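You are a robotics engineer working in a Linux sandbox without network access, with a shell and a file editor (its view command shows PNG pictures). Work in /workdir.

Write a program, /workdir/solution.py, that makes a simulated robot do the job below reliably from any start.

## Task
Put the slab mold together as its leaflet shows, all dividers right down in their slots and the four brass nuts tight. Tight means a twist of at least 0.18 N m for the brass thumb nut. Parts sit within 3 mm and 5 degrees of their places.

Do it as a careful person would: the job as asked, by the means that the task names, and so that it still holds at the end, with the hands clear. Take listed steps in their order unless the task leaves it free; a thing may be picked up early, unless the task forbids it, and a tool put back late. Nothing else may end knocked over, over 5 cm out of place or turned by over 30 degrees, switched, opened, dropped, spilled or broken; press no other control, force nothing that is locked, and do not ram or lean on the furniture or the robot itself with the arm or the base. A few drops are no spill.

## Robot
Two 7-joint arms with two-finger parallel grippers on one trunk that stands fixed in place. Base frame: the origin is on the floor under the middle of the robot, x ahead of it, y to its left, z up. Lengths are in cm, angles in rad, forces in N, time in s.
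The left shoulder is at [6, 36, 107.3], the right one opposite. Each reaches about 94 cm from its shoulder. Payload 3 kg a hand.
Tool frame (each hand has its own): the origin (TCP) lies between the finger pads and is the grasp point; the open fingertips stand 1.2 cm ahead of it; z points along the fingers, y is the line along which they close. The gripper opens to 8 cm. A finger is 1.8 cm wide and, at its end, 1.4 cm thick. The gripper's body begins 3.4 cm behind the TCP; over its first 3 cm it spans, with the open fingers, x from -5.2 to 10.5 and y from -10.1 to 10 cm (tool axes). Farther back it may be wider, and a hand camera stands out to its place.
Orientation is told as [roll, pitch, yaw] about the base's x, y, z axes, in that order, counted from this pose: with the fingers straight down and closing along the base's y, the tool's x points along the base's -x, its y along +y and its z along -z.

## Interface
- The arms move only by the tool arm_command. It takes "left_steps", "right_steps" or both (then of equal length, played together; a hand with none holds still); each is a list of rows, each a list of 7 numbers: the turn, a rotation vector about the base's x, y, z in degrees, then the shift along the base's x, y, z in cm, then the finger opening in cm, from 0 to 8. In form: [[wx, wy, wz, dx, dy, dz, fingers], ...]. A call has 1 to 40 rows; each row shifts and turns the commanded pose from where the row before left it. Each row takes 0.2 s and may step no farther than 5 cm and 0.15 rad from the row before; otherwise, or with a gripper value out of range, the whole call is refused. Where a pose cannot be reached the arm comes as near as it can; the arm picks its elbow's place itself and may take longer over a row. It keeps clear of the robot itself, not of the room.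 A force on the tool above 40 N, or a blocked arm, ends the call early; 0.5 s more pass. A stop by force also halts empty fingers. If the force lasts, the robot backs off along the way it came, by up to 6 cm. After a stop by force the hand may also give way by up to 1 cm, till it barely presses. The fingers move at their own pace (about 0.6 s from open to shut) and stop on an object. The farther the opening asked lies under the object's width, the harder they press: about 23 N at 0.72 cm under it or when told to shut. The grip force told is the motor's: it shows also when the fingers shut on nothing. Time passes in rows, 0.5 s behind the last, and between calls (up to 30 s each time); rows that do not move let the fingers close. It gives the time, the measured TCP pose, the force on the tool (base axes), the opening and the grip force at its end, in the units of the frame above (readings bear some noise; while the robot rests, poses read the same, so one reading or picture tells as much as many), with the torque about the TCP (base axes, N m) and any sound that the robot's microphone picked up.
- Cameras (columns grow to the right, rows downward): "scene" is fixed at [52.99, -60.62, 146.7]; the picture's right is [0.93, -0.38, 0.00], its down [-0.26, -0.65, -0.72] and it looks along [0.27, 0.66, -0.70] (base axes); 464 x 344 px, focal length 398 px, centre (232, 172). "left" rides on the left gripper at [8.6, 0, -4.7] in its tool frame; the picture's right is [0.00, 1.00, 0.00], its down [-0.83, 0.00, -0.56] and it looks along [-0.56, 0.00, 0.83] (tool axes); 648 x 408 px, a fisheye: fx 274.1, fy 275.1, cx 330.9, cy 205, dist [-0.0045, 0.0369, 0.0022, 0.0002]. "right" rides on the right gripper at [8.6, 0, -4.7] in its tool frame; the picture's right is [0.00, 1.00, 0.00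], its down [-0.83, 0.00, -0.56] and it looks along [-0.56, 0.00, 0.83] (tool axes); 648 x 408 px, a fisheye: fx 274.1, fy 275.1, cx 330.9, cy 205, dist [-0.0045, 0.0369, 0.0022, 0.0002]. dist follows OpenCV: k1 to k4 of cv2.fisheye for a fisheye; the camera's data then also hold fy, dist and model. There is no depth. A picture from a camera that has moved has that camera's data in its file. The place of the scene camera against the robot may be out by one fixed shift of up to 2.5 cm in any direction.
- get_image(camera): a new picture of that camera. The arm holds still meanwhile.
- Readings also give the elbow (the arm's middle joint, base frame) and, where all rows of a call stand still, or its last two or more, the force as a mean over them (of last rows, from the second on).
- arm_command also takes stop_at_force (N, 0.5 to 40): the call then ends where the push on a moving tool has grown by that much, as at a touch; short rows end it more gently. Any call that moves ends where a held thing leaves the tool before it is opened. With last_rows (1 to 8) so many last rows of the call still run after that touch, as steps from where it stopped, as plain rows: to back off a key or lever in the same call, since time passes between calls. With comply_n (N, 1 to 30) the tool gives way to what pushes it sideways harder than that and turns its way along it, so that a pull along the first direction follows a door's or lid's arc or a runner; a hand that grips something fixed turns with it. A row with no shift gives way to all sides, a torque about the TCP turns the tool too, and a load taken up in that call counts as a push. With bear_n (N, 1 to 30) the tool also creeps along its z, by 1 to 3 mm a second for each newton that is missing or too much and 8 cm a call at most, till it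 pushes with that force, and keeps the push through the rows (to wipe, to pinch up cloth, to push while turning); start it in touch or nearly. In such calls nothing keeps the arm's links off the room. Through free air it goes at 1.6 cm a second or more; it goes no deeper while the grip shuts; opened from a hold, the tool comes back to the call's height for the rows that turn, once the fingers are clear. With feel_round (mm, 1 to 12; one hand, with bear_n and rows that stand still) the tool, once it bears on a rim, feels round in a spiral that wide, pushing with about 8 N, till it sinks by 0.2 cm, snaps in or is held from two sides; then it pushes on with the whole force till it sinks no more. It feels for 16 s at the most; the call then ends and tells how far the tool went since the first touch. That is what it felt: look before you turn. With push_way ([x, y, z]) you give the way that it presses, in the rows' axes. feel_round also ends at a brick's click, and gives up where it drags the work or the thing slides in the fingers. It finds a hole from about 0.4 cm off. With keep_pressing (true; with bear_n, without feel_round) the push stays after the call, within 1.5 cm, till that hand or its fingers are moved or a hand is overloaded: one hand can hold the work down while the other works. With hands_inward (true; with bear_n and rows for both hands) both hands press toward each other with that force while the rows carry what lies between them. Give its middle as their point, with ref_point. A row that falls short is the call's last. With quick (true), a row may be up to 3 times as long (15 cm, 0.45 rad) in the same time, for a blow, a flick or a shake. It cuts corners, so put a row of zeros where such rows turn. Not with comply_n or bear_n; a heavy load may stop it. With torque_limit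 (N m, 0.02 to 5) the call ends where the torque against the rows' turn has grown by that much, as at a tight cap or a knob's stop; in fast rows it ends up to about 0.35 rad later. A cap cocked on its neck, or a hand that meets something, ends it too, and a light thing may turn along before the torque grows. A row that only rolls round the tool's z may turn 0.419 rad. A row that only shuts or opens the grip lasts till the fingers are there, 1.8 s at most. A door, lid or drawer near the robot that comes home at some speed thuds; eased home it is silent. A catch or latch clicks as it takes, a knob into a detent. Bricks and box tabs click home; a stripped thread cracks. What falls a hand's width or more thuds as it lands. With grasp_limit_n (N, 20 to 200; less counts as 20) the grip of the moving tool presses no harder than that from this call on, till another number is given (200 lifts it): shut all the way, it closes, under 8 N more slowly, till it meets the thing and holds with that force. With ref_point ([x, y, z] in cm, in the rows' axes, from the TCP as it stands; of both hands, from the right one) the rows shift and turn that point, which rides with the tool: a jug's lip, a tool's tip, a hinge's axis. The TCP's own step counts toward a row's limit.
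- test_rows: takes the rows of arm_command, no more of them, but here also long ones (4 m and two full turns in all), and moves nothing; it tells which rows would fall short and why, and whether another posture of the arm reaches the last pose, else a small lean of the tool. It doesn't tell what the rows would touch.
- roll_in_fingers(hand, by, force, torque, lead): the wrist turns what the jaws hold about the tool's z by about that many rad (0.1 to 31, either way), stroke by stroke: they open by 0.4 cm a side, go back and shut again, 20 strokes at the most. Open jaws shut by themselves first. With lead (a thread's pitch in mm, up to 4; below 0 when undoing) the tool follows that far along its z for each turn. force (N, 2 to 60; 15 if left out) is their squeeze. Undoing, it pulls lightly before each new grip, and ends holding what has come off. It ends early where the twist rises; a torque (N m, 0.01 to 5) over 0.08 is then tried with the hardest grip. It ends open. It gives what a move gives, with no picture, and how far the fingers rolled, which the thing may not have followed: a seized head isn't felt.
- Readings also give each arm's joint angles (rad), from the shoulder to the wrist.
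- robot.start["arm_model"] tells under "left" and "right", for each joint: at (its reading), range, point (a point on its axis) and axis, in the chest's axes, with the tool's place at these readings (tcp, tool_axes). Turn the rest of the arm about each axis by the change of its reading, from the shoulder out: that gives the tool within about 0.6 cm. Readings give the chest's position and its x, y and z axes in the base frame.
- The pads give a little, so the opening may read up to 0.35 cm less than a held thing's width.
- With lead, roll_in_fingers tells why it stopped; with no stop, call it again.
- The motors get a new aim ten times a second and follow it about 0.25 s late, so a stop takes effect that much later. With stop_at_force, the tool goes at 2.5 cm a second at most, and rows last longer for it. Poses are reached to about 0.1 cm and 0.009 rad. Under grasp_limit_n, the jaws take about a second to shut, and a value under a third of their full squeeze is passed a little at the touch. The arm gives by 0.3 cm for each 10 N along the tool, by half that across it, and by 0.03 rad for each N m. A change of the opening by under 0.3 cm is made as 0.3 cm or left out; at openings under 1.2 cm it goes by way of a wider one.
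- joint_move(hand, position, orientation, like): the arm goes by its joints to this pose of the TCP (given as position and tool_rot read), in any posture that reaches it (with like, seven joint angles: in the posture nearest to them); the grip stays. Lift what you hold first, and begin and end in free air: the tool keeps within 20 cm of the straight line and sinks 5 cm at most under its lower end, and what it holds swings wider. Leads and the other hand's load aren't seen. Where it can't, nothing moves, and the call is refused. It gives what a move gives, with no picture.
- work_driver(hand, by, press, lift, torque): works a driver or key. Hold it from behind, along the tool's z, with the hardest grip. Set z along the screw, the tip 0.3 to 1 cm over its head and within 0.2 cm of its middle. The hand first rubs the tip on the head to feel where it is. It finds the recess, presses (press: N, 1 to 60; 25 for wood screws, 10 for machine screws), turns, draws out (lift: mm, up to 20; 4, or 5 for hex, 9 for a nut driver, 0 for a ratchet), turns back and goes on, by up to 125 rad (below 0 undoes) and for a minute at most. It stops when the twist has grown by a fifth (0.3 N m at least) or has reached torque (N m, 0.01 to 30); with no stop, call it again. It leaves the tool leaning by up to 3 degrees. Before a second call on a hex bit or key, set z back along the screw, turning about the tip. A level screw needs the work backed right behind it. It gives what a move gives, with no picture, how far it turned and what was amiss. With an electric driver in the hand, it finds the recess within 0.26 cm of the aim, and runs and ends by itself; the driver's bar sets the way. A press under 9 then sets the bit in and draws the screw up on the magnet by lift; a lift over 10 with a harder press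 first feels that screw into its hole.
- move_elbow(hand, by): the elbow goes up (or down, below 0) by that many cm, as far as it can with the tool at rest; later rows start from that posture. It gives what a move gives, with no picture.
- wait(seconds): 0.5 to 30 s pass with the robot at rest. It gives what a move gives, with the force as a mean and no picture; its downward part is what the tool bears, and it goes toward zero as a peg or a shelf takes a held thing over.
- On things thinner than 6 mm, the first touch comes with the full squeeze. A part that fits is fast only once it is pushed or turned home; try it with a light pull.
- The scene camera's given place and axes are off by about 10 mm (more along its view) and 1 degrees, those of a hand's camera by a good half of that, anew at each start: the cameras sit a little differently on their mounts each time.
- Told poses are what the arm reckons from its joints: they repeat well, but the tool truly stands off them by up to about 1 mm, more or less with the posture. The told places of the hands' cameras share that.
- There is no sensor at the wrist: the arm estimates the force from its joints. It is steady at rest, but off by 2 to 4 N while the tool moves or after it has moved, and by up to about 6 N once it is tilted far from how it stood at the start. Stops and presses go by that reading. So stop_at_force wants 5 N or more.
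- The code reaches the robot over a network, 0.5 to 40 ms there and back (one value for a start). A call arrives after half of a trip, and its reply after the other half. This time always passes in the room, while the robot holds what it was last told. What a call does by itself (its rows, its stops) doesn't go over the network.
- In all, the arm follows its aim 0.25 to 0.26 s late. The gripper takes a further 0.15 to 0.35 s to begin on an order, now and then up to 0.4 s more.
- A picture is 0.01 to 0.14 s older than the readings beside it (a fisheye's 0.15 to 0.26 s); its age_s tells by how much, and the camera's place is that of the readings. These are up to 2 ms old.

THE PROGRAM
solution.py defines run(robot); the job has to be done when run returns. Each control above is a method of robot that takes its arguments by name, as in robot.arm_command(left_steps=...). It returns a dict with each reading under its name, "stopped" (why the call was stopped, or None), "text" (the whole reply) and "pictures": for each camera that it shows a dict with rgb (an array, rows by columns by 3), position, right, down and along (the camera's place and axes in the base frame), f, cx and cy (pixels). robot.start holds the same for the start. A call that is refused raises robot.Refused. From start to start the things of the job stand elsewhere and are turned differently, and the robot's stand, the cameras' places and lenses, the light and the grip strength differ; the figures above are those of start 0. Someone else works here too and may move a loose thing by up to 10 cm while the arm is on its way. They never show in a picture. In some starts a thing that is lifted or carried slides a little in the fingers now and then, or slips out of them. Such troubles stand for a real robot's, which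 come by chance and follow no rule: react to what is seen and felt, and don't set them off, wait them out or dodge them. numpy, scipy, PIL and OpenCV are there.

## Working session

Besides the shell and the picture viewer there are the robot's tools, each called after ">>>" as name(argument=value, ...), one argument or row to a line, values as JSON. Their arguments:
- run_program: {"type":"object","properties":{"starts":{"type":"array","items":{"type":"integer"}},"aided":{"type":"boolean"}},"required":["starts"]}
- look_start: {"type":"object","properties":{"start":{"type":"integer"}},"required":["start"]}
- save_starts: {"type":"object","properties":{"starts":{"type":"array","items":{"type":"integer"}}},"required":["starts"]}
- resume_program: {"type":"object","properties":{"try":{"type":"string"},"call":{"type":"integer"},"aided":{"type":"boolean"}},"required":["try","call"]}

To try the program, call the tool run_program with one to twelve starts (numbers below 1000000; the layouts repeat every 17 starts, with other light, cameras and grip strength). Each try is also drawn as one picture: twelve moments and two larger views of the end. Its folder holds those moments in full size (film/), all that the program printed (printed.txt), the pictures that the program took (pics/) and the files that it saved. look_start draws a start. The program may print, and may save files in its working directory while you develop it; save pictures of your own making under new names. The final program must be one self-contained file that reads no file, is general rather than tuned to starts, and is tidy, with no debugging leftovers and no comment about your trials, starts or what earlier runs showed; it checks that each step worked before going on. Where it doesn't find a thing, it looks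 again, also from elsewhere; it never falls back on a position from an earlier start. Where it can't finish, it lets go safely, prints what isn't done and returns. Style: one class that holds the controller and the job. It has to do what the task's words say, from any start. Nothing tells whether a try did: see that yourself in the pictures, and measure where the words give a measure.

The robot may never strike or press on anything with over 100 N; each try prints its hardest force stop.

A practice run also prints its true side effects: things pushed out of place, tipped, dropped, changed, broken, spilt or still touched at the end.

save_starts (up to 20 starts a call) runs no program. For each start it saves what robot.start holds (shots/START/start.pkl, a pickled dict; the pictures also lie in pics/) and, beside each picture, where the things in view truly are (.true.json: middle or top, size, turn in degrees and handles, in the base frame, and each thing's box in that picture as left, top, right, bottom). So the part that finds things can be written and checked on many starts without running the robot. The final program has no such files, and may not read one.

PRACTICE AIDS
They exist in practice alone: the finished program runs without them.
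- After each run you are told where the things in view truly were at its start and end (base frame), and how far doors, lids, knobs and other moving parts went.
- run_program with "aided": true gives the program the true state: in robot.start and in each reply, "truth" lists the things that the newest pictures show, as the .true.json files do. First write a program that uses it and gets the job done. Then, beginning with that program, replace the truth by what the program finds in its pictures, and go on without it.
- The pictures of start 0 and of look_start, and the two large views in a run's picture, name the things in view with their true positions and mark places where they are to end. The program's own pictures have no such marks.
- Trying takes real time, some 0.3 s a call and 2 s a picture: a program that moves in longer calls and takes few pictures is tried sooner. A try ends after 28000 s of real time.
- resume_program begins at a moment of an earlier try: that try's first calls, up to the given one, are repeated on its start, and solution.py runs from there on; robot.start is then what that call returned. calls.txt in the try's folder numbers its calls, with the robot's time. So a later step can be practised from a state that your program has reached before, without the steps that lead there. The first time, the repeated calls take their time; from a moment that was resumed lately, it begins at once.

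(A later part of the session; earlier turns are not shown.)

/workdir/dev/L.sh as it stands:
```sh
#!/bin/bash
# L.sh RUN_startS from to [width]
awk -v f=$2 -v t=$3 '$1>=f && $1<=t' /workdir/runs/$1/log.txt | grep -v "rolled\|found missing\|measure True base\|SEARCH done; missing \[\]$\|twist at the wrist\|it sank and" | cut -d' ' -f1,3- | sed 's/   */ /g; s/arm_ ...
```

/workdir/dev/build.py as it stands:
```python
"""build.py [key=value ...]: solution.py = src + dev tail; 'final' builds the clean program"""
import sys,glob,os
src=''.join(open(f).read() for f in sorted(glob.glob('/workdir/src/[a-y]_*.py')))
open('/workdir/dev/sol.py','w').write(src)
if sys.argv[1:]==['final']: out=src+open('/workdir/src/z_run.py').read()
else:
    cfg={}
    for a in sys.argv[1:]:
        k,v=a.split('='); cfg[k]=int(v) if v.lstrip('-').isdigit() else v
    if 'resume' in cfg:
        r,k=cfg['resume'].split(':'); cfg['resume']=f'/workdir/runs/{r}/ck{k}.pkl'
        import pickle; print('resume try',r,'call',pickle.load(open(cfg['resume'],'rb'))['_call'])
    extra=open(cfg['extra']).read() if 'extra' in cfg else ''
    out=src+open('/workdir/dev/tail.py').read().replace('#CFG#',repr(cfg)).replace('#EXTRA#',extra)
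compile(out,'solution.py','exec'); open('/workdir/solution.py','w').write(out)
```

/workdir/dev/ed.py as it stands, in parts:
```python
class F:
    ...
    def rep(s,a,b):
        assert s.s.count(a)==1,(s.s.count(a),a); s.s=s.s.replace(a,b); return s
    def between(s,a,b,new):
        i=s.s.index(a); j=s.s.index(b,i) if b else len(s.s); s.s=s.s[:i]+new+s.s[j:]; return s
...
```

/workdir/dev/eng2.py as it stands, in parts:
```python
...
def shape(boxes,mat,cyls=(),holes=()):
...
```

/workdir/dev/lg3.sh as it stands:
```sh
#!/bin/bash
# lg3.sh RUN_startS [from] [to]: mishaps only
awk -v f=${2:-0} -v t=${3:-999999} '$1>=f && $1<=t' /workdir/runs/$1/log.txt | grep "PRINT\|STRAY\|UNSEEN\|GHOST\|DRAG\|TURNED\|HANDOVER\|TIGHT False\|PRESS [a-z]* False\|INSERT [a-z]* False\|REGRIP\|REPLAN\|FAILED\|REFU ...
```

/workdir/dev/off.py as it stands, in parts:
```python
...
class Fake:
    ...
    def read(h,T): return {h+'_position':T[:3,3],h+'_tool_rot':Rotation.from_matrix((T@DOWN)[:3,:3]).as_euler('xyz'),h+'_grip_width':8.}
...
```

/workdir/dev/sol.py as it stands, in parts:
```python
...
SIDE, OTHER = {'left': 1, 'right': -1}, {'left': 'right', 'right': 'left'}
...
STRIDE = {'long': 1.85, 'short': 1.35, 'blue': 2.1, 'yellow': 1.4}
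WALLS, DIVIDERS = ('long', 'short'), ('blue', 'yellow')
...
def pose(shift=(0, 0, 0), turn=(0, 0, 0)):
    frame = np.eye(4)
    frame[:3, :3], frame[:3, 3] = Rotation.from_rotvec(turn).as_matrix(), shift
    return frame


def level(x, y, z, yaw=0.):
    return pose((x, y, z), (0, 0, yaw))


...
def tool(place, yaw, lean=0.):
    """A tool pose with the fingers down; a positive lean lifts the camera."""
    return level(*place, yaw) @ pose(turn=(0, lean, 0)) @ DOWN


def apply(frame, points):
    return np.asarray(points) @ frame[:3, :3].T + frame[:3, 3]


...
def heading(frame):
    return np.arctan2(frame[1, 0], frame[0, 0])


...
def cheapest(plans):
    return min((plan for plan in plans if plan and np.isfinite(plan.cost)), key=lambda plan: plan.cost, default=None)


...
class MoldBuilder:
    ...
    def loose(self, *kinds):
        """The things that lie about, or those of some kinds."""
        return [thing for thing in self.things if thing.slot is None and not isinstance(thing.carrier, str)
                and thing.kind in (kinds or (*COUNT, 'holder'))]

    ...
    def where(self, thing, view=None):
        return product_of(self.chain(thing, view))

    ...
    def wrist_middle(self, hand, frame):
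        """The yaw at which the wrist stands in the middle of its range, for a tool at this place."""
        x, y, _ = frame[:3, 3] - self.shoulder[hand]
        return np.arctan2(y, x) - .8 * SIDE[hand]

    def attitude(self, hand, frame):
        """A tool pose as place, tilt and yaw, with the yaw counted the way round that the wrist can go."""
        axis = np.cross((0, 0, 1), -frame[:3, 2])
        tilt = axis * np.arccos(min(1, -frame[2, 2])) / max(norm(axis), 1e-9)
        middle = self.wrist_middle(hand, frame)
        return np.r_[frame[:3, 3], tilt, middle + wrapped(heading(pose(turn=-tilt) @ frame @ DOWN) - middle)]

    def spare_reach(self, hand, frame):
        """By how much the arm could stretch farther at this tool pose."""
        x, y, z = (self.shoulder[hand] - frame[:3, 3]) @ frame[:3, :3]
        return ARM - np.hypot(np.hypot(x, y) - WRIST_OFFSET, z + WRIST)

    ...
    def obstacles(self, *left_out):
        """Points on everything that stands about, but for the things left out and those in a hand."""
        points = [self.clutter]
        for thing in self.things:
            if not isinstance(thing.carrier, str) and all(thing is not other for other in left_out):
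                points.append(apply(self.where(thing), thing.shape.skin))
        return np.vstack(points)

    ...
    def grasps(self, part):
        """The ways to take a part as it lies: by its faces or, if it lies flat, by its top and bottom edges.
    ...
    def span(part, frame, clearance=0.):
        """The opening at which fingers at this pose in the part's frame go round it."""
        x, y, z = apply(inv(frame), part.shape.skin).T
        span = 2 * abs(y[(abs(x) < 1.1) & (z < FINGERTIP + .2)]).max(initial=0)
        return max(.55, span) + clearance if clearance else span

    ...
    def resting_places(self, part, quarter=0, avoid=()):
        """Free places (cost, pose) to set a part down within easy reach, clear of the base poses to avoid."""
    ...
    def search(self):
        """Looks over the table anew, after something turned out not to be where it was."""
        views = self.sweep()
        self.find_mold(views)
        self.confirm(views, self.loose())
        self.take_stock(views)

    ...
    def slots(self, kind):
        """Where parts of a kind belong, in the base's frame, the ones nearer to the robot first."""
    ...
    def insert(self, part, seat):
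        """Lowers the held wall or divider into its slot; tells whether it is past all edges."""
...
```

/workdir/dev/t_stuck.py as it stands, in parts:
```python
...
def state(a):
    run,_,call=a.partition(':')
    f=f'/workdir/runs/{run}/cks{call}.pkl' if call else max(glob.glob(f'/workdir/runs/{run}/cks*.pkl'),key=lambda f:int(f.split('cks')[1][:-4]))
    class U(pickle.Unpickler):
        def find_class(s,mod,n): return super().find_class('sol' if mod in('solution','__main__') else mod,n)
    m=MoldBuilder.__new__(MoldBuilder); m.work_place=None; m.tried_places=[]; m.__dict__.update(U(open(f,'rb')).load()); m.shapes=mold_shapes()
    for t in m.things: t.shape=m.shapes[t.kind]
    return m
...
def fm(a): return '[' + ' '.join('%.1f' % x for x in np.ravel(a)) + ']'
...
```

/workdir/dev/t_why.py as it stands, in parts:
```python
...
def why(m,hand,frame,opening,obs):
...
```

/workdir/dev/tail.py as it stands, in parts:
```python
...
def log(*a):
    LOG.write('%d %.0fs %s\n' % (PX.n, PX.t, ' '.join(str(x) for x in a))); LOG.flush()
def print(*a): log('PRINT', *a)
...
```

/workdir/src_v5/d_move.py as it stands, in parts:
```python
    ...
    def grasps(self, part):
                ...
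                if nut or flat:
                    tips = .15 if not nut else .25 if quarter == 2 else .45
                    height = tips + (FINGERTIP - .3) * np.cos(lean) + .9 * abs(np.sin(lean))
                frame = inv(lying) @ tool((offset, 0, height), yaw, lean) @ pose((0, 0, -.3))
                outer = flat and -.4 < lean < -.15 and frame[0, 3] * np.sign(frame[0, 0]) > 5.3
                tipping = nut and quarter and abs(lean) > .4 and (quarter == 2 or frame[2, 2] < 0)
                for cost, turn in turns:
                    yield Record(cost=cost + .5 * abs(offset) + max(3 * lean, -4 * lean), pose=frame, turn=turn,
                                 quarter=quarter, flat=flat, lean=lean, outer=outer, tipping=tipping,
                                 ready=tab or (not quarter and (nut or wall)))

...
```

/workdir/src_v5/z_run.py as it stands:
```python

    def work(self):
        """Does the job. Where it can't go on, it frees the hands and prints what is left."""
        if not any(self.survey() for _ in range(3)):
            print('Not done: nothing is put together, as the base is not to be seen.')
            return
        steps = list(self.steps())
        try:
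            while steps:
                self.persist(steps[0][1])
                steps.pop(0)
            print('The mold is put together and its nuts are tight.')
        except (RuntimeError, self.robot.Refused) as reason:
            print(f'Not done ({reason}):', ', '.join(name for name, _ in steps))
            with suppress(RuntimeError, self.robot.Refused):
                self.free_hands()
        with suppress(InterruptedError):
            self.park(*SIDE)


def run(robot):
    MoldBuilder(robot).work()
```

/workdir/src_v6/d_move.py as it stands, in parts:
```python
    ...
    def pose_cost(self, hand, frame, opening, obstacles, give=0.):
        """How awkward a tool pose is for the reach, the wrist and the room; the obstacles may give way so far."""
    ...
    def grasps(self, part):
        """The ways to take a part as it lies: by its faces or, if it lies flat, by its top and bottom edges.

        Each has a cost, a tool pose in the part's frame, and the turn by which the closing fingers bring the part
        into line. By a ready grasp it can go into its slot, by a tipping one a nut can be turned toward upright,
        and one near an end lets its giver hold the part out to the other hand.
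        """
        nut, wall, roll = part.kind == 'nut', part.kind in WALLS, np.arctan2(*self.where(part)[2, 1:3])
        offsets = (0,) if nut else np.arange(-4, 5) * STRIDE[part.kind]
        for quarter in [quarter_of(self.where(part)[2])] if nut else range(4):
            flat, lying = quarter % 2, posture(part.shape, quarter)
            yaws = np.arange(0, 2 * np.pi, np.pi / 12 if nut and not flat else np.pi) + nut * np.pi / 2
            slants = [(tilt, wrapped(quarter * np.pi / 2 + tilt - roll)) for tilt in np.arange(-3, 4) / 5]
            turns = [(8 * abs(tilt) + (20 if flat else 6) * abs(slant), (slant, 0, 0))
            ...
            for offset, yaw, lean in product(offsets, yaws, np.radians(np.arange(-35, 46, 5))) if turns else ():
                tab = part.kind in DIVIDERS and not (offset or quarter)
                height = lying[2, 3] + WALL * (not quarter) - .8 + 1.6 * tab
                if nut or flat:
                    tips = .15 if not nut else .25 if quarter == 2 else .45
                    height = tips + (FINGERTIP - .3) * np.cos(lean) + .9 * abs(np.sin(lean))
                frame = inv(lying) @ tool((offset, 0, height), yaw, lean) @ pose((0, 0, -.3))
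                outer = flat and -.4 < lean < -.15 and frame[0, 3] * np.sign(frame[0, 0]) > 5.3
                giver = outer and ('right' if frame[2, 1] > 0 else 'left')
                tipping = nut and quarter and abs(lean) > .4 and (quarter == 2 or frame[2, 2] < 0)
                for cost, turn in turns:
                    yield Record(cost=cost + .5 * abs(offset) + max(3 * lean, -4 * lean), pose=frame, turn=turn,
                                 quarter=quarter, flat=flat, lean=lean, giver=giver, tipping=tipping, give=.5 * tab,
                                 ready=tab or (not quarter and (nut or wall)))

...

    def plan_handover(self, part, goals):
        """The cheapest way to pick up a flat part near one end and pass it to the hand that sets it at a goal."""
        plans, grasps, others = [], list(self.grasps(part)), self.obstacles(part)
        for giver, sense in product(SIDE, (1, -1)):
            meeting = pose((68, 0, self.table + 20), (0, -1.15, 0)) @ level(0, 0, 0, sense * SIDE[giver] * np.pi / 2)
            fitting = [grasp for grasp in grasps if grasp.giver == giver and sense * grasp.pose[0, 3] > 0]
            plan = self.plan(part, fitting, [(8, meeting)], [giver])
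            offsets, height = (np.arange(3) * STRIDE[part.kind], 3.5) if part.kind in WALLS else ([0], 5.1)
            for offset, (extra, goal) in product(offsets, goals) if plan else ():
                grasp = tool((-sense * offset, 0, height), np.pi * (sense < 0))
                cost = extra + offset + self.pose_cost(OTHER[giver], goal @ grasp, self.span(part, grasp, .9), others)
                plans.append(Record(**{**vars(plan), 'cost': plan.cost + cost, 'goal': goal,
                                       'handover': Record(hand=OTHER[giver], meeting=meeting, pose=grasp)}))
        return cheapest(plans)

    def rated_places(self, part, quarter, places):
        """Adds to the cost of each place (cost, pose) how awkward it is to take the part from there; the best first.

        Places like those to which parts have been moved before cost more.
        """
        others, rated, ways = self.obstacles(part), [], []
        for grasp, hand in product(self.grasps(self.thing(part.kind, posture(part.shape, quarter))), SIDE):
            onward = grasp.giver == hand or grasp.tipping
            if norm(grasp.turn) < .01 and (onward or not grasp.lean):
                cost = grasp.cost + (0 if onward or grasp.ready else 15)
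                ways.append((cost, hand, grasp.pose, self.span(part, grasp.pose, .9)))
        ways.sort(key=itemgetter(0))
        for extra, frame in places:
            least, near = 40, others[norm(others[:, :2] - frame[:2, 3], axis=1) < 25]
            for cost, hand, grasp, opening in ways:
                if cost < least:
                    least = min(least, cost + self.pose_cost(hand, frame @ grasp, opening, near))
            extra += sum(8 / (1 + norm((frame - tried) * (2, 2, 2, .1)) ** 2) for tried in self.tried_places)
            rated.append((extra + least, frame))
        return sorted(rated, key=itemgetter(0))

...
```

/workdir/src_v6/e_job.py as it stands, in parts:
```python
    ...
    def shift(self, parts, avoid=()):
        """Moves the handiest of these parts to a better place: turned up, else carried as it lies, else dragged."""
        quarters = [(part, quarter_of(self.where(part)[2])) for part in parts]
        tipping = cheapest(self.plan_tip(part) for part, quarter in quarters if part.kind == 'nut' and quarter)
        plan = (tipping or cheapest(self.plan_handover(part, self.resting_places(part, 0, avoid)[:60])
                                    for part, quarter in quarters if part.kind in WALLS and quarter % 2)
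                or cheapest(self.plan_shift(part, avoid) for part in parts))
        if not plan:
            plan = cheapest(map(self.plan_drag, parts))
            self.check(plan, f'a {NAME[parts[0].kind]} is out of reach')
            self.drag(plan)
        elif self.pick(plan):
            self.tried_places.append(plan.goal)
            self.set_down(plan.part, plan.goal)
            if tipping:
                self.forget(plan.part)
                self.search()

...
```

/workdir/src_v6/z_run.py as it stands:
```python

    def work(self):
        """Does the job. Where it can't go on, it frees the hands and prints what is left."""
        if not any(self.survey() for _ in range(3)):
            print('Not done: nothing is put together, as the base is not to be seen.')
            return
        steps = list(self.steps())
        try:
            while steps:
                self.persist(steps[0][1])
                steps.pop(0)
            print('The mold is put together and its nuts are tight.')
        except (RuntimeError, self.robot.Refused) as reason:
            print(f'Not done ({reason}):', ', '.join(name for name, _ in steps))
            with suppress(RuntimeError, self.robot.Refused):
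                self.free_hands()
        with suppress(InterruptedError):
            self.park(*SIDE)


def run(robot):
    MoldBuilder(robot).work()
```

```bash
cd /workdir && export OMP_NUM_THREADS=1; cat dev/t_stuck.py; cat dev/t_why.py; ls runs/024_start84/; for r in runs/02[0-4]_start* runs/01[5-9]_start*; do n=$(grep -c "held thing left" $r/log.txt 2>/dev/null); [ "$n" != 0 ] && echo $r $n $(grep "PRINT Trying again: a .* slipped" $r/log.txt | awk '{print $7}' | tr '\n' ' ') dev$(grep -c DEVDROP $r/log.txt); done
```

```text
"""plans for the stuck states of earlier runs: t_stuck.py RUN_startS[:call]"""
import sys,os; sys.path.insert(0,'/workdir/dev')
from off import *
import builtins, __main__
def state(a):
    run,_,call=a.partition(':')
    f=f'/workdir/runs/{run}/cks{call}.pkl' if call else max(glob.glob(f'/workdir/runs/{run}/cks*.pkl'),key=lambda f:int(f.split('cks')[1][:-4]))
    class U(pickle.Unpickler):
        def find_class(s,mod,n): return super().find_class('sol' if mod in('solution','__main__') else mod,n)
    m=MoldBuilder.__new__(MoldBuilder); m.work_place=None; m.tried_places=[]; m.__dict__.update(U(open(f,'rb')).load()); m.shapes=mold_shapes()
    for t in m.things: t.shape=m.shapes[t.kind]
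    return m
class Stop(Exception): pass
def fm(a): return '[' + ' '.join('%.1f' % x for x in np.ravel(a)) + ']'
if __name__=='__main__':
  for a in sys.argv[1:]:
    m=state(a); name,step=list(m.steps())[m._step]; out=[]; t0=time.time()
    def show(part): T=m.where(part); return '%s@%s h%.0f r%.0f'%(part.kind,fm(apply(T,(0,0,2 if part.kind!='nut' else .7))),np.degrees(heading(T)),np.degrees(np.arctan2(*T[2,1:3])))
    def pick(p):
        g=p.grasp; out.append('PICK %s %s c%.0f o%.0f l%.0f q%d%s -> %s h%.0f'%(show(p.part),p.hand,p.cost,g.pose[0,3],g.lean*57.3,g.quarter,' HANDOVER'*bool(p.handover),fm(p.goal[:3,3]),np.degrees(heading(p.goal)))); return True
    def drag(p):
        out.append('DRAG %s %s c%.0f at %s lean%.0f way %s'%(show(p.part),p.hand,p.cost,fm(p.frame[:3,3]),57.3*p.frame[2,0],fm(p.way[:2])))
        h=m.where(p.part); L=posture(p.part.shape,quarter_of(h[2])); m.rest(p.part,None,level(*((h@inv(L))[:2,3]+p.way[:2]),m.table,heading(h))@L,ASTRAY)
    m.pick=pick; m.drag=drag; m.view_slot=lambda *a:[]; m.measure_mold=lambda v:0; m.put_in=lambda *a:0; m.finish=lambda *a:out.append('IN')
    m.set_down=lambda part,goal:m.rest(part,m.base if goal[2,3]>m.table+1.5 else None,goal,ASTRAY)
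    def appr(p): raise Stop
    m.approach=appr
    try:
        for _ in range(6):
            if step(): break
    except InterruptedError as e: out.append('FAIL '+str(e))
    except Stop: out.append('SLIDE')
    print(a,name,'%.0fs'%(time.time()-t0),*out,sep='\n   ',flush=True)
def ck(a):
    run,k=a.split(':')
    class U(pickle.Unpickler):
        def find_class(s,mod,n): return super().find_class('sol' if mod in('solution','__main__') else mod,n)
    m=MoldBuilder.__new__(MoldBuilder); m.work_place=None; m.tried_places=[]; m.__dict__.update(U(open(f'/workdir/runs/{run}/ck{k}.pkl','rb')).load()); m.shapes=mold_shapes()
    for t in m.things: t.shape=m.shapes[t.kind]
    return m
"""why handovers fail: t_why.py state"""
import sys; sys.path.insert(0,'/workdir/dev')
from t_stuck import *
from collections import Counter
def why(m,hand,frame,opening,obs):
    if m.spare_reach(hand,frame)<.8: return 'reach'
    if frame[2,2]>-.4: return 'tilt'
    if opening>8: return 'open'
    b=gripper_boxes(opening); h=lowest(frame,b)-m.table
    if abs(m.attitude(hand,frame)[6]-m.wrist_middle(hand,frame))>2.7: return 'wrist'
    if h[:6].min()<.8: return 'body-low'
    if h.min()<-.25: return 'tips-low'
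    loc=apply(inv(frame),obs); d=[box_distance(loc,b[k:k+1]).min() for k in range(len(b))]
    return 'ok' if min(d)>=.1 else 'hit%d'%np.argmin(d) if np.argmin(d)<6 else 'hitfinger'
if __name__=='__main__':
  for a in sys.argv[1:]:
    m=state(a)
    for part in m.loose(*COUNT):
        T=m.where(part)
        if T[2,2]>.9: continue
        print(a,part.kind,fm(apply(T,(0,0,2))),'h%.0f r%.0f p%.0f'%(np.degrees(heading(T)),np.degrees(np.arctan2(*T[2,1:3])),np.degrees(np.arcsin(T[2,0]))))
        obs=np.vstack([m.obstacles(part),apply(T,part.shape.skin)]); obs=obs[norm(obs[:,:2]-T[:2,3],axis=1)<30]
        G=list(m.grasps(part)); print('  grasps',len(G),'outer',sum(bool(g.outer) for g in G))
        for hand in SIDE:
            for name,gs in (('outer',[g for g in G if g.outer]),('all',G[::3])):
                c=Counter()
                for g in gs:
                    t=pose(g.pose[:3,3],g.turn)@pose(-g.pose[:3,3]); c[why(m,hand,T@t@g.pose,m.span(part,t@g.pose,.45),obs)]+=1
                print('  ',hand,name,dict(c))
calls.txt
ck0.pkl
ck1.pkl
ck2.pkl
cks1029.pkl
cks1089.pkl
cks1182.pkl
cks1203.pkl
cks1226.pkl
cks1251.pkl
cks1274.pkl
cks1299.pkl
cks1322.pkl
cks1347.pkl
cks1370.pkl
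cks168.pkl
cks172.pkl
cks193.pkl
cks199.pkl
cks361.pkl
cks384.pkl
cks409.pkl
cks432.pkl
cks455.pkl
cks478.pkl
cks583.pkl
cks604.pkl
cks627.pkl
cks652.pkl
cks675.pkl
cks698.pkl
cks721.pkl
cks805.pkl
cks828.pkl
cks851.pkl
cks872.pkl
cks969.pkl
dump
film
film.png
fit
log.txt
pics
printed.txt
solution.py
runs/020_start16 1 long cross cross dev2
runs/020_start43 1 cross cross dev2
runs/020_start44 2 short long cross nut nut dev4
runs/020_start48 1 long long long long dev3
runs/021_start51 1 cross dev0
runs/021_start52 1 nut dev0
runs/021_start54 2 long nut dev0
runs/021_start57 5 nut nut nut nut nut dev0
runs/021_start58 1 cross dev0
runs/021_start60 1 nut dev0
runs/021_start61 1 nut dev0
runs/022_start63 1 nut dev0
runs/022_start66 1 nut dev0
runs/022_start70 1 short dev0
runs/022_start71 2 short short dev0
runs/024_start77 2 short nut dev0
runs/024_start80 3 short nut nut dev0
runs/024_start84 2 long long dev0
runs/024_start85 1 nut dev0
runs/024_start86 5 long short nut nut nut dev0
runs/016_start22 2 dev0
runs/016_start43 1 dev0
runs/016_start48 2 dev0
```

View /workdir/runs/024_start84/film.png

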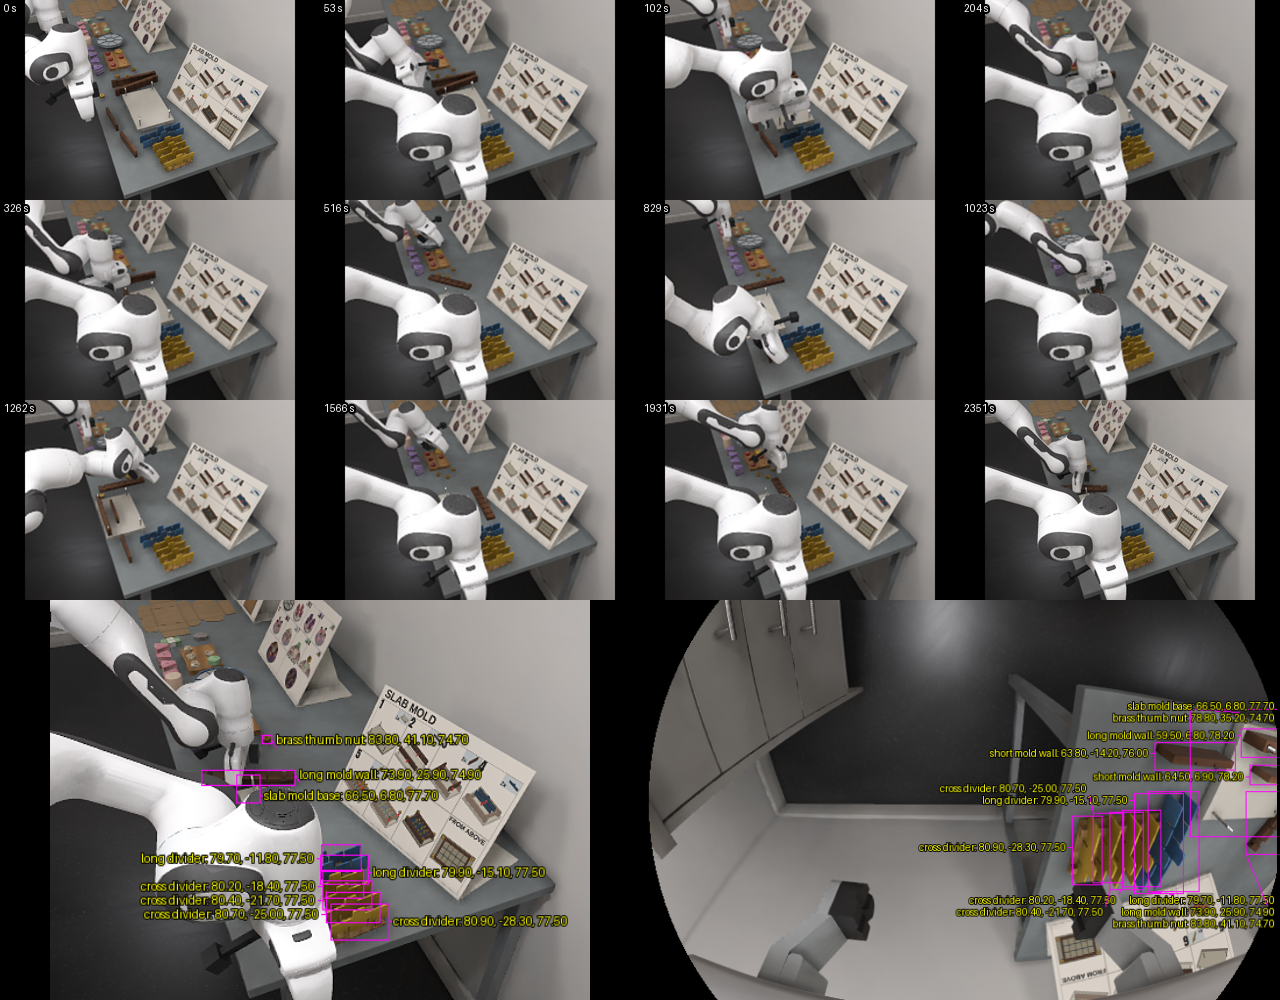

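```bash
cd /workdir && export OMP_NUM_THREADS=1; python dev/build.py real=6600; sed -i 's/g\.outer/g.giver/g' dev/t_why.py; cat > /tmp/w84.py <<'E'
import sys; sys.path.insert(0,'/workdir/dev')
from t_why import *
for c in (361,384,409,432,455,478,652,851):
    m=state('024_start84:%d'%c); part=m.loose('long')[0]; T=m.where(part)
    print(c,fm(apply(T,(0,0,2))),'h%.0f r%.0f'%(np.degrees(heading(T)),np.degrees(np.arctan2(*T[2,1:3]))))
    obs=np.vstack([m.obstacles(part),apply(T,part.shape.skin)]); G=list(m.grasps(part))
    for hand in SIDE:
        gs=[g for g in G if g.giver==hand]; cn=Counter()
        for g in gs:
            t=pose(g.pose[:3,3],g.turn)@pose(-g.pose[:3,3]); cn[why(m,hand,T@t@g.pose,m.span(part,t@g.pose,.45),obs)]+=1
        print('   ',hand,len(gs),dict(cn),set(np.round([g.pose[0,3] for g in gs],1)))
        for sense in (1,-1):
            meeting = pose((68, 0, m.table + 20), (0, -1.15, 0)) @ level(0, 0, 0, sense * SIDE[hand] * np.pi / 2)
            f=[g for g in gs if sense*g.pose[0,3]>0]
            if f and c==361: print('       meet',sense,Counter(why(m,hand,meeting@g.pose,4.9,m.obstacles(part)) for g in f))
E
python /tmp/w84.py
```

```text
361 [78.4 30.6 75.0] h-44 r-89
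    left 18 {'reach': 17, 'wrist': 1} {np.float64(5.6), np.float64(5.7), np.float64(7.5)}
       meet 1 Counter({'ok': 18})
    right 18 {'reach': 18} {np.float64(-7.5), np.float64(-5.7), np.float64(-5.6)}
       meet -1 Counter({'ok': 18})
384 [74.0 26.0 74.9] h158 r-90
    left 18 {'tips-low': 12, 'ok': 6} {np.float64(5.6), np.float64(5.7), np.float64(7.5)}
    right 18 {'reach': 18} {np.float64(-7.5), np.float64(-5.7), np.float64(-5.6)}
409 [80.0 16.0 74.9] h90 r-90
    left 18 {'tips-low': 12, 'ok': 6} {np.float64(5.6), np.float64(5.7), np.float64(7.5)}
    right 18 {'reach': 18} {np.float64(-7.5), np.float64(-5.7), np.float64(-5.6)}
432 [74.0 26.0 74.9] h-23 r-90
    left 18 {'reach': 13, 'tips-low': 4, 'ok': 1} {np.float64(5.6), np.float64(5.7), np.float64(7.5)}
    right 18 {'reach': 18} {np.float64(-7.5), np.float64(-5.7), np.float64(-5.6)}
455 [72.0 28.0 74.9] h135 r-90
    left 18 {'tips-low': 12, 'ok': 6} {np.float64(5.6), np.float64(5.7), np.float64(7.5)}
    right 18 {'reach': 18} {np.float64(-7.5), np.float64(-5.7), np.float64(-5.6)}
478 [74.0 30.0 74.9] h180 r-90
    left 18 {'tips-low': 12, 'ok': 6} {np.float64(5.6), np.float64(5.7), np.float64(7.5)}
    right 18 {'reach': 18} {np.float64(-7.5), np.float64(-5.7), np.float64(-5.6)}
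652 [80.0 18.0 74.9] h112 r-90
    left 18 {'tips-low': 12, 'ok': 6} {np.float64(5.6), np.float64(5.7), np.float64(7.5)}
    right 18 {'reach': 18} {np.float64(-7.5), np.float64(-5.7), np.float64(-5.6)}
851 [80.0 18.0 74.9] h-90 r-90
    left 18 {'reach': 11, 'wrist': 5, 'ok': 1, 'tips-low': 1} {np.float64(5.6), np.float64(5.7), np.float64(7.5)}
    right 18 {'reach': 18} {np.float64(-7.5), np.float64(-5.7), np.float64(-5.6)}
```

```bash
cd /workdir && export OMP_NUM_THREADS=1; cat > /tmp/w84.py <<'E'
import sys; sys.path.insert(0,'/workdir/dev')
from t_why import *
m=state('024_start84:384'); part=m.loose('long')[0]; slot=m.slots('long')[1]; goal=m.where(m.base)@slot
print(fm(goal[:3,3]),np.degrees(heading(goal)))
for hand in SIDE:
  for sense in (1,-1):
    for off in (-5.5,-3.7,0,1.85,3.7,5.5,7.4):
        for lean in (0,):
            g=tool((-sense*off,0,3.5),np.pi*(sense<0),lean); f=goal@g
            print(hand,sense,off,fm(f[:3,3]),why(m,hand,f,2.7,m.obstacles(part)),'spare %.1f'%m.spare_reach(hand,f),'turn %.2f'%(m.attitude(hand,f)[6]-m.wrist_middle(hand,f)))
pl=m.resting_places(part,0); print(len(pl)); print([ (round(c,1),fm(f[:2,3]),round(np.degrees(heading(f)))) for c,f in pl[::4]])
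E
python /tmp/w84.py
```

```text
[73.4 7.0 76.2] -90.39234461229563
left 1 -5.5 [73.3 1.5 79.7] ok spare 4.6 turn -0.30
left 1 -3.7 [73.3 3.3 79.7] ok spare 5.4 turn -0.33
left 1 0 [73.4 7.0 79.7] ok spare 6.9 turn -0.37
left 1 1.85 [73.4 8.9 79.7] ok spare 7.6 turn -0.39
left 1 3.7 [73.4 10.7 79.7] ok spare 8.3 turn -0.42
left 1 5.5 [73.4 12.5 79.7] ok spare 8.9 turn -0.44
left 1 7.4 [73.4 14.4 79.7] ok spare 9.5 turn -0.47
left -1 -5.5 [73.4 12.5 79.7] ok spare 8.9 turn 2.70
left -1 -3.7 [73.4 10.7 79.7] wrist spare 8.3 turn 2.72
left -1 0 [73.4 7.0 79.7] wrist spare 6.9 turn 2.77
left -1 1.85 [73.4 5.2 79.7] wrist spare 6.2 turn 2.79
left -1 3.7 [73.3 3.3 79.7] wrist spare 5.4 turn 2.82
left -1 5.5 [73.3 1.5 79.7] wrist spare 4.6 turn 2.84
left -1 7.4 [73.3 -0.4 79.7] wrist spare 3.8 turn 2.86
right 1 -5.5 [73.3 1.5 79.7] wrist spare 3.3 turn -2.89
right 1 -3.7 [73.3 3.3 79.7] wrist spare 2.4 turn -2.91
right 1 0 [73.4 7.0 79.7] reach spare 0.4 turn -2.95
right 1 1.85 [73.4 8.9 79.7] reach spare -0.6 turn -2.96
right 1 3.7 [73.4 10.7 79.7] reach spare -1.6 turn -2.98
right 1 5.5 [73.4 12.5 79.7] reach spare -2.7 turn -3.00
right 1 7.4 [73.4 14.4 79.7] reach spare -3.8 turn -3.02
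right -1 -5.5 [73.4 12.5 79.7] reach spare -2.7 turn 0.14
right -1 -3.7 [73.4 10.7 79.7] reach spare -1.6 turn 0.16
right -1 0 [73.4 7.0 79.7] reach spare 0.4 turn 0.20
right -1 1.85 [73.4 5.2 79.7] ok spare 1.4 turn 0.22
right -1 3.7 [73.3 3.3 79.7] ok spare 2.4 turn 0.24
right -1 5.5 [73.3 1.5 79.7] ok spare 3.3 turn 0.26
right -1 7.4 [73.3 -0.4 79.7] ok spare 4.2 turn 0.28
210
[(np.float64(0.1), '[76.0 28.0]', 135), (np.float64(0.2), '[74.0 30.0]', 135), (np.float64(0.7), '[76.0 30.0]', 135), (np.float64(1.2), '[74.0 28.0]', 158), (np.float64(1.3), '[74.0 30.0]', 158), (np.float64(1.5), '[74.0 32.0]', 158), (np.float64(1.7), '[72.0 28.0]', 135), (np.float64(1.9), '[78.0 24.0]', 112), (np.float64(1.9), '[74.0 30.0]', 0), (np.float64(2.1), '[78.0 26.0]', 135), (np.float64(2.2), '[80.0 20.0]', 112), (np.float64(2.2), '[76.0 28.0]', 158), (np.float64(2.3), '[76.0 32.0]', 135), (np.float64(2.3), '[80.0 18.0]', 90), (np.float64(2.4), '[76.0 30.0]', 158), (np.float64(2.4), '[76.0 26.0]', 112), (np.float64(2.5), '[74.0 28.0]', 0), (np.float64(2.5), '[76.0 32.0]', 158), (np.float64(2.8), '[76.0 28.0]', 0), (np.float64(2.9), '[76.0 30.0]', 0), (np.float64(3.0), '[76.0 24.0]', 112), (np.float64(3.1), '[76.0 28.0]', 22), (np.float64(3.1), '[74.0 32.0]', 0), (np.float64(3.1), '[78.0 20.0]', 112), (np.float64(3.1), '[74.0 32.0]', 112), (np.float64(3.2), '[72.0 26.0]', 135), (np.float64(3.3), '[78.0 16.0]', 90), (np.float64(3.3), '[76.0 22.0]', 158), (np.float64(3.4), '[74.0 34.0]', 135), (np.float64(3.4), '[70.0 32.0]', 135), (np.float64(3.4), '[80.0 18.0]', 112), (np.float64(3.5), '[76.0 22.0]', 135), (np.float64(3.6), '[70.0 34.0]', 135), (np.float64(3.6), '[72.0 24.0]', 158), (np.float64(3.6), '[72.0 32.0]', 158), (np.float64(3.7), '[70.0 34.0]', 90), (np.float64(3.7), '[78.0 20.0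]', 135), (np.float64(3.8), '[72.0 34.0]', 158), (np.float64(4.0), '[70.0 38.0]', 90), (np.float64(4.2), '[70.0 40.0]', 90), (np.float64(4.4), '[70.0 42.0]', 90), (np.float64(4.6), '[78.0 12.0]', 90), (np.float64(4.8), '[82.0 28.0]', 68), (np.float64(4.9), '[80.0 16.0]', 112), (np.float64(5.0), '[70.0 48.0]', 90), (np.float64(5.2), '[70.0 50.0]', 90), (np.float64(5.3), '[82.0 24.0]', 68), (np.float64(5.4), '[78.0 10.0]', 90), (np.float64(5.7), '[82.0 20.0]', 112), (np.float64(5.8), '[82.0 22.0]', 90), (np.float64(6.3), '[82.0 18.0]', 112), (np.float64(6.4), '[80.0 14.0]', 112), (np.float64(7.2), '[78.0 6.0]', 90)]
```

```bash
cd /workdir && python - <<'E'
import glob,re
for f in sorted(glob.glob('runs/02[1-4]_start*/log.txt')):
    L=open(f).read().split('\n')
    for i,l in enumerate(L):
        if 'held thing left' in l:
            j=max(k for k in range(i) if ' approach ' in L[k]); g=max(k for k in range(i) if re.search(r' grip \w+ 0.0',L[k]))
            kind=L[j].split()[3]; at=L[j].split('at ')[-1]
            z=[x for x in L[i:i+6] if ' grip ' in x]; th=' '.join(x.split('heard:')[1] for x in L[i:i+5] if 'heard' in x)
            nxt=[x for x in L[i:i+60] if 'STRAY True' in x or (' approach '+kind) in x][:1]
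            print(f[5:16],kind,at,'calls',int(l.split()[0])-int(L[g].split()[0]),'dt',int(l.split()[1][:-1])-int(L[g].split()[1][:-1]),re.search(r'row \d+',l).group(),'z',z[0].split()[-1] if z else '',th,'|',nxt[0].split(' ',2)[2][:20] if nxt else '',re.findall(r'\[[^\]]*\]',nxt[0])[-1] if nxt else '')
E
```

```text
021_start51 yellow [71.01 -24.20 79.55] calls 2 dt 3 row 6 z 15.51  | approach yellow righ [70.78 -24.61 79.73]
021_start52 nut [87.98 50.78 75.84] calls 1 dt 1 row 4 z 3.29  | approach nut left co [87.84 50.38 75.85]
021_start54 blue [80.63 -14.50 79.65] calls 2 dt 3 row 6 z 15.53  | approach blue right  [80.13 -11.28 79.69]
021_start54 nut [80.00 32.00 75.54] calls 2 dt 2 row 4 z 7.77  | STRAY True nut [79.2 [-0.00 0.12 -0.02]
021_start57 nut [61.32 38.03 75.61] calls 5 dt 6 row 4 z 15.42  thud | approach nut left co [69.02 36.33 75.48]
021_start57 nut [79.97 23.67 75.52] calls 2 dt 3 row 7 z 11.85  | approach nut left co [80.37 23.81 75.54]
021_start57 nut [80.38 23.91 75.50] calls 28 dt 36 row 7 z 5.21  | approach nut left co [79.90 23.91 75.52]
021_start57 nut [79.90 23.91 75.52] calls 28 dt 41 row 3 z 15.50  thud | approach nut left co [77.73 23.47 75.61]
021_start57 nut [72.68 23.60 75.73] calls 2 dt 2 row 6 z 10.20  | approach nut left co [72.87 23.74 75.83]
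021_start58 yellow [83.35 -24.55 79.69] calls 2 dt 3 row 4 z 12.17  | approach yellow righ [83.24 -24.86 79.69]
021_start60 nut [81.51 33.71 75.66] calls 5 dt 6 row 3 z 15.39  thud | approach nut left co [74.69 27.25 75.62]
021_start61 nut [72.13 35.82 75.58] calls 2 dt 3 row 6 z 11.19  | approach nut left co [64.35 34.96 75.57]
022_start63 nut [82.19 40.95 75.64] calls 2 dt 3 row 8 z 13.24  | approach nut left co [89.56 39.29 75.88]
022_start66 nut [88.38 39.27 75.83] calls 2 dt 3 row 4 z 8.23  | approach nut left co [88.86 44.17 75.60]
022_start70 short [63.64 -6.74 77.48] calls 2 dt 3 row 5 z 11.88  | approach short left  [63.87 -6.09 77.40]
022_start71 short [63.77 6.78 79.65] calls 2 dt 3 row 6 z 15.47  thud | STRAY True short [66 [66.06 7.29 76.80]
022_start71 short [64.00 -16.10 75.48] calls 6 dt 7 row 3 z 7.09  thud | STRAY True short [63 [63.32 -16.14 74.57]
024_start77 short [65.94 13.12 77.54] calls 6 dt 8 row 2 z 10.56  | STRAY True short [77 [77.86 6.95 78.25]
024_start77 nut [81.47 33.75 75.63] calls 2 dt 2 row 4 z 7.80  | approach nut left co [79.09 31.69 75.70]
024_start80 short [68.03 6.70 79.68] calls 2 dt 3 row 3 z 11.07  | STRAY True short [68 [68.24 6.45 78.17]
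024_start80 nut [92.40 37.18 75.84] calls 2 dt 2 row 5 z 9.30  | approach nut left co [89.43 33.30 75.81]
024_start80 nut [89.43 33.30 75.81] calls 2 dt 2 row 6 z 11.06  | approach nut left co [89.38 33.20 75.82]
024_start84 long [81.06 30.55 77.59] calls 2 dt 2 row 4 z 10.25  | STRAY True long [79. [78.39 30.63 75.00]
024_start84 long [74.00 30.00 75.29] calls 2 dt 2 row 4 z 8.10  | STRAY True long [71. [73.99 30.04 74.98]
024_start85 nut [85.74 33.91 75.69] calls 2 dt 4 row 8 z 13.94  | STRAY True nut [86.2 [86.00 35.28 75.27]
024_start86 long [82.46 34.99 77.54] calls 2 dt 4 row 7 z 15.51  thud | approach long left c [80.97 40.34 77.55]
024_start86 short [69.34 16.84 79.70] calls 2 dt 3 row 6 z 15.50  | STRAY True short [72 [72.24 16.74 76.86]
024_start86 nut [61.26 43.11 75.59] calls 5 dt 6 row 3 z 15.37  thud, thud  thud | approach nut left co [67.57 46.64 75.58]
024_start86 nut [87.93 50.79 75.82] calls 6 dt 7 row 3 z 7.20  thud | approach nut left co [80.17 43.95 75.57]
024_start86 nut [80.17 43.95 75.57] calls 5 dt 6 row 3 z 15.44  thud | approach nut left co [78.16 37.03 75.65]
```

```bash
cd /workdir && export OMP_NUM_THREADS=1 && python - <<'E'
import sys; sys.path.insert(0,'dev')
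from ed import F
with F('src/d_move.py') as f:
    f.rep('''        and one near an end lets its giver hold the part out to the other hand.''','''        and by an outer one, near an end, the part can be held out to the other hand.''')
    f.rep('''                giver = outer and ('right' if frame[2, 1] > 0 else 'left')
''','')
    f.rep('giver=giver, tipping','outer=outer, tipping')
    f.rep('onward = grasp.giver == hand or grasp.tipping','onward = grasp.outer or grasp.tipping')
    f.between('    def plan_handover(self, part, goals):','    def rated_places','''    def plan_handover(self, part, goals):
        """The cheapest way to pick up a flat part near one end and pass it to the hand that sets it at a goal.

        The part is held out with its top leaning toward the robot or away from it, as the giver's grasp allows.
        """
        grasps, others, best = list(self.grasps(part)), self.obstacles(part), Record(cost=np.inf)
        offsets, height = (np.arange(4) * STRIDE[part.kind], 3.5) if part.kind in WALLS else ([0], 5.1)
        for giver, sense, (x, tilt) in product(SIDE, (1, -1), ((68, -1.15), (61, .5))):
            meeting = pose((x, 0, self.table + 20), (0, tilt, 0)) @ level(0, 0, 0, sense * SIDE[giver] * np.pi / 2)
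            fitting = [grasp for grasp in grasps if grasp.outer and sense * grasp.pose[0, 3] > 0]
            plan, taker = self.plan(part, fitting, [(8, meeting)], [giver]), OTHER[giver]
            for offset, (extra, goal) in product(offsets, goals) if plan else ():
                grasp, cost = tool((-sense * offset, 0, height), np.pi * (sense < 0)), plan.cost + extra + offset
                if cost < best.cost:
                    cost += self.pose_cost(taker, goal @ grasp, self.span(part, grasp, .9), others)
                if cost < best.cost:
                    handover = Record(hand=taker, meeting=meeting, pose=grasp)
                    best = Record(**{**vars(plan), 'cost': cost, 'goal': goal, 'handover': handover})
        return cheapest([best])

''')
with F('src/e_job.py') as f:
    f.rep('self.resting_places(part, 0, avoid)[:60])','self.resting_places(part, 0, avoid))')
E
sed -i 's/g\.giver/g.outer/g' dev/t_why.py; python dev/build.py real=6600; python dev/t_stuck.py 024_start84:{361,384,409,432,455,478,851,969} 2>&1 | cut -c1-170
```

```text
024_start84:361
   long wall 2
   0s
   PICK long@[78.4 30.6 75.0] h-44 r-89 left c18 o-6 l-10 q3 HANDOVER -> [73.4 7.0 76.2] h-90
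   IN
024_start84:384
   long wall 2
   0s
   PICK long@[74.0 26.0 74.9] h158 r-90 left c19 o-6 l-10 q3 HANDOVER -> [73.4 7.0 76.2] h-90
   IN
024_start84:409
   long wall 2
   7s
   PICK long@[80.0 16.0 74.9] h90 r-90 left c29 o-2 l0 q3 -> [73.2 24.2 74.9] h-23
   PICK long@[74.0 26.0 74.9] h-23 r-90 left c17 o-6 l-10 q3 HANDOVER -> [73.4 7.0 76.2] h-90
   IN
024_start84:432
   long wall 2
   0s
   PICK long@[74.0 26.0 74.9] h-23 r-90 left c17 o-6 l-10 q3 HANDOVER -> [73.4 7.0 76.2] h-90
   IN
024_start84:455
   long wall 2
   6s
   PICK long@[72.0 28.0 74.9] h135 r-90 left c29 o0 l0 q3 -> [78.0 14.0 74.9] h-90
   PICK long@[80.0 14.0 74.9] h-90 r-90 left c17 o-7 l-10 q3 HANDOVER -> [73.4 7.0 76.2] h-90
   IN
024_start84:478
   long wall 2
   0s
   PICK long@[74.0 30.0 74.9] h180 r-90 left c18 o-6 l-10 q3 HANDOVER -> [73.4 7.0 76.2] h-90
   IN
024_start84:851
   long wall 2
   0s
   PICK long@[80.0 18.0 74.9] h-90 r-90 left c16 o-6 l-10 q3 HANDOVER -> [73.4 7.0 76.2] h-90
   IN
024_start84:969
   long wall 2
   6s
   FAIL a long wall is out of reach
```

```bash
cd /workdir && python dev/build.py resume=024_start84:s384 stop=3 && for s in 75 76 77 78 79 80 81 82 83 85; do echo "== $s"; W=100 dev/lg3.sh 024_start$s | grep -v "set down" | cut -c1-100; done; for s in 75 76 77 78 79 80 81 82 83 85 86; do echo -n "$s: "; grep " DIP \|INSERT" runs/024_start$s/log.txt | awk '$3=="DIP"{printf "%s", ($4=="None"?"":($4=="-1.0"?"-":($4=="1.0"?"+":"0")))} $3=="INSERT"{printf "%s%s ", substr($4,1,1), ($5=="True"?"":"!")}'; echo; done
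```

```text
resume try 024_start84 call 384
== 75
1065 end ALL DONE MB 278
== 76
891 REPLAN
1055 end ALL DONE MB 276
== 77
171 ! a short wall slipped out of the fingers
256 STRAY True short [77.10 6.10] m0.92 c0.90 B [77.86 6.95 78.25] 
1080 ! a nut slipped out of the fingers
1253 STRAY True nut [79.90 34.10] m0.85 c0.96 T [79.47 34.06 75.31] 
1365 REGRIP
1437 ! a nut is not where it was
1505 REPLAN
1612 end ALL DONE MB 334
== 78
669 ! the way to a cross divider is blocked
797 ! a cross divider is not where it was
936 ! a nut is not where it was
1275 end ALL DONE MB 272
== 79
520 ! a cross divider is not where it was
1097 end ALL DONE MB 271
== 80
359 ! a short wall slipped out of the fingers
443 STRAY True short [68.70 6.10] m0.94 c0.97 B [68.24 6.45 78.17] 
1097 ! a nut slipped out of the fingers
1175 ! a nut slipped out of the fingers
1357 end ALL DONE MB 341
== 81
1027 end ALL DONE MB 277
== 82
132 REGRIP
810 REPLAN
896 ! a nut is not where it was
1091 TURNED ROUND nut 67.0
1091 REPLAN
1201 STRAY False nut [95.30 57.20]
1226 STRAY False nut [93.90 61.40]
1251 STRAY False nut [96.00 65.60]
1276 STRAY True nut [79.90 32.00] m0.81 c0.97 T [79.62 31.61 75.10] 
1441 end ALL DONE MB 374
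== 83
776 ! a nut is not where it was
1164 end ALL DONE MB 276
== 85
185 TURNED ROUND short 262.0
185 REPLAN
954 ! a nut slipped out of the fingers
1039 STRAY True nut [86.20 35.50] m0.83 c0.94 T [86.00 35.28 75.27] 
1039 DRAG nut left cost 5.4 at [86.00 35.28 77.69] lean -20 way [-4.50 -0.00 -0.00]
1134 STRAY True nut [85.50 35.50] m0.80 c0.93 T [85.73 35.35 75.30] 
1134 DRAG nut left cost 5.8 at [85.73 35.35 77.72] lean -20 way [-3.00 -1.52 -0.00]
1229 STRAY True nut [84.80 34.10] m0.81 c0.94 T [85.03 34.22 75.26] 
1389 end ALL DONE MB 309
75: l l s s b b y y y y n n n n 
76: l l s -s b b y y y y n n n n 
77: l l s --++s +b +b y y y y n n n n 
78: l l s s b b y y y y n n n n 
79: l l s s b b y y y y n n n n 
80: l l s s b b y y y y n n n n 
81: l l s s b b y y y y n n n n 
82: l l s -++s b b y y y y n n n n 
83: l l s s b b y y y y n n n n 
85: l l s s b b y y y y n n n n 
86: l l s s b b y y y y n n n 
```

>>> resume_program(
  try="024_start84",
  call=384,
)

```text
start 84: the simulator could not run this start; take another
```

```bash
cd /workdir; ls runs | tail -4; ls runs/025* 2>/dev/null; cat runs/025*/log.txt 2>/dev/null | tail; dev/L.sh 024_start78 650 672 170;  dev/L.sh 024_start78 785 800 170; echo; dev/L.sh 024_start79 505 522 170
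```

```text
024_start84
024_start85
024_start86
025_start84
ck2.pkl
fit
log.txt
pics
printed.txt
solution.py
544 937s   lowered False [-0.05 0.10 5.63 -0.05 0.01 5.57] h -0.28 F [0.0, 0.2, -1.4]
548 963s   wiggled 0.36 [-0.02 0.07 5.41 -0.02 -0.02 5.35] F [0.2, 0.3, -1.0]
549 965s   lowered False [-0.07 0.15 5.63 -0.07 0.06 5.54] h -0.28 F [-0.1, 0.0, 0.1]
549 965s INSERT long False 0 [-0.07 0.15 5.43 -0.07 0.06 5.34]
549 965s REGRIP
549 965s set down long [73.38 6.93 76.27]
555 979s grip right 3.0 2.99 0.0 z 5.69
558 981s   measure True long[B] m0.59 n274 [-0.08 -6.88 2.39 -0.61 0.11 179.86]
560 986s grip right 0.0 1.77 30.1 z 5.89
564 990s   measure True long[right] m0.73 n233 [0.05 0.12 0.15 -0.12 -0.11 0.25]
652 PRESS yellow True 0.13 F [-1.6, 2.2, 0.4]
656 measure True yellow[B] m0.88 n78 [-1.77 -0.01 2.14 0.11 -0.08 -90.20]
656 === STEP 9 cross divider 3
662 approach yellow right cost 1.9 open 1.5 at [74.99 -21.33 79.61]
666 measure True yellow[T] m0.89 n243 [74.96 -20.85 74.52 -6.37 -0.10 1.30]
669 PRINT Trying again: the way to a cross divider is blocked
787 measure True yellow[B] m0.88 n78 [1.85 -0.04 2.19 -0.22 0.30 -90.13]
787 === STEP 10 cross divider 4
793 approach yellow right cost 2.6 open 1.5 slant6 at [75.01 -20.28 79.63]
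797 measure False yellow[T] m0.23 n218 [75.02 -20.85 74.56 -6.34 -0.05 1.53]
797 PRINT Trying again: a cross divider is not where it was

508 measure True blue[B] m0.42 n141 [0.01 -2.18 2.23 0.09 0.06 -0.20]
508 === STEP 7 cross divider 1
516 approach yellow right cost 2.7 open 1.5 lean-10 at [85.22 -24.73 79.73]
520 measure False yellow[T] m0.37 n122 [85.28 -24.74 74.63 -0.27 -0.05 12.88]
520 PRINT Trying again: a cross divider is not where it was
```

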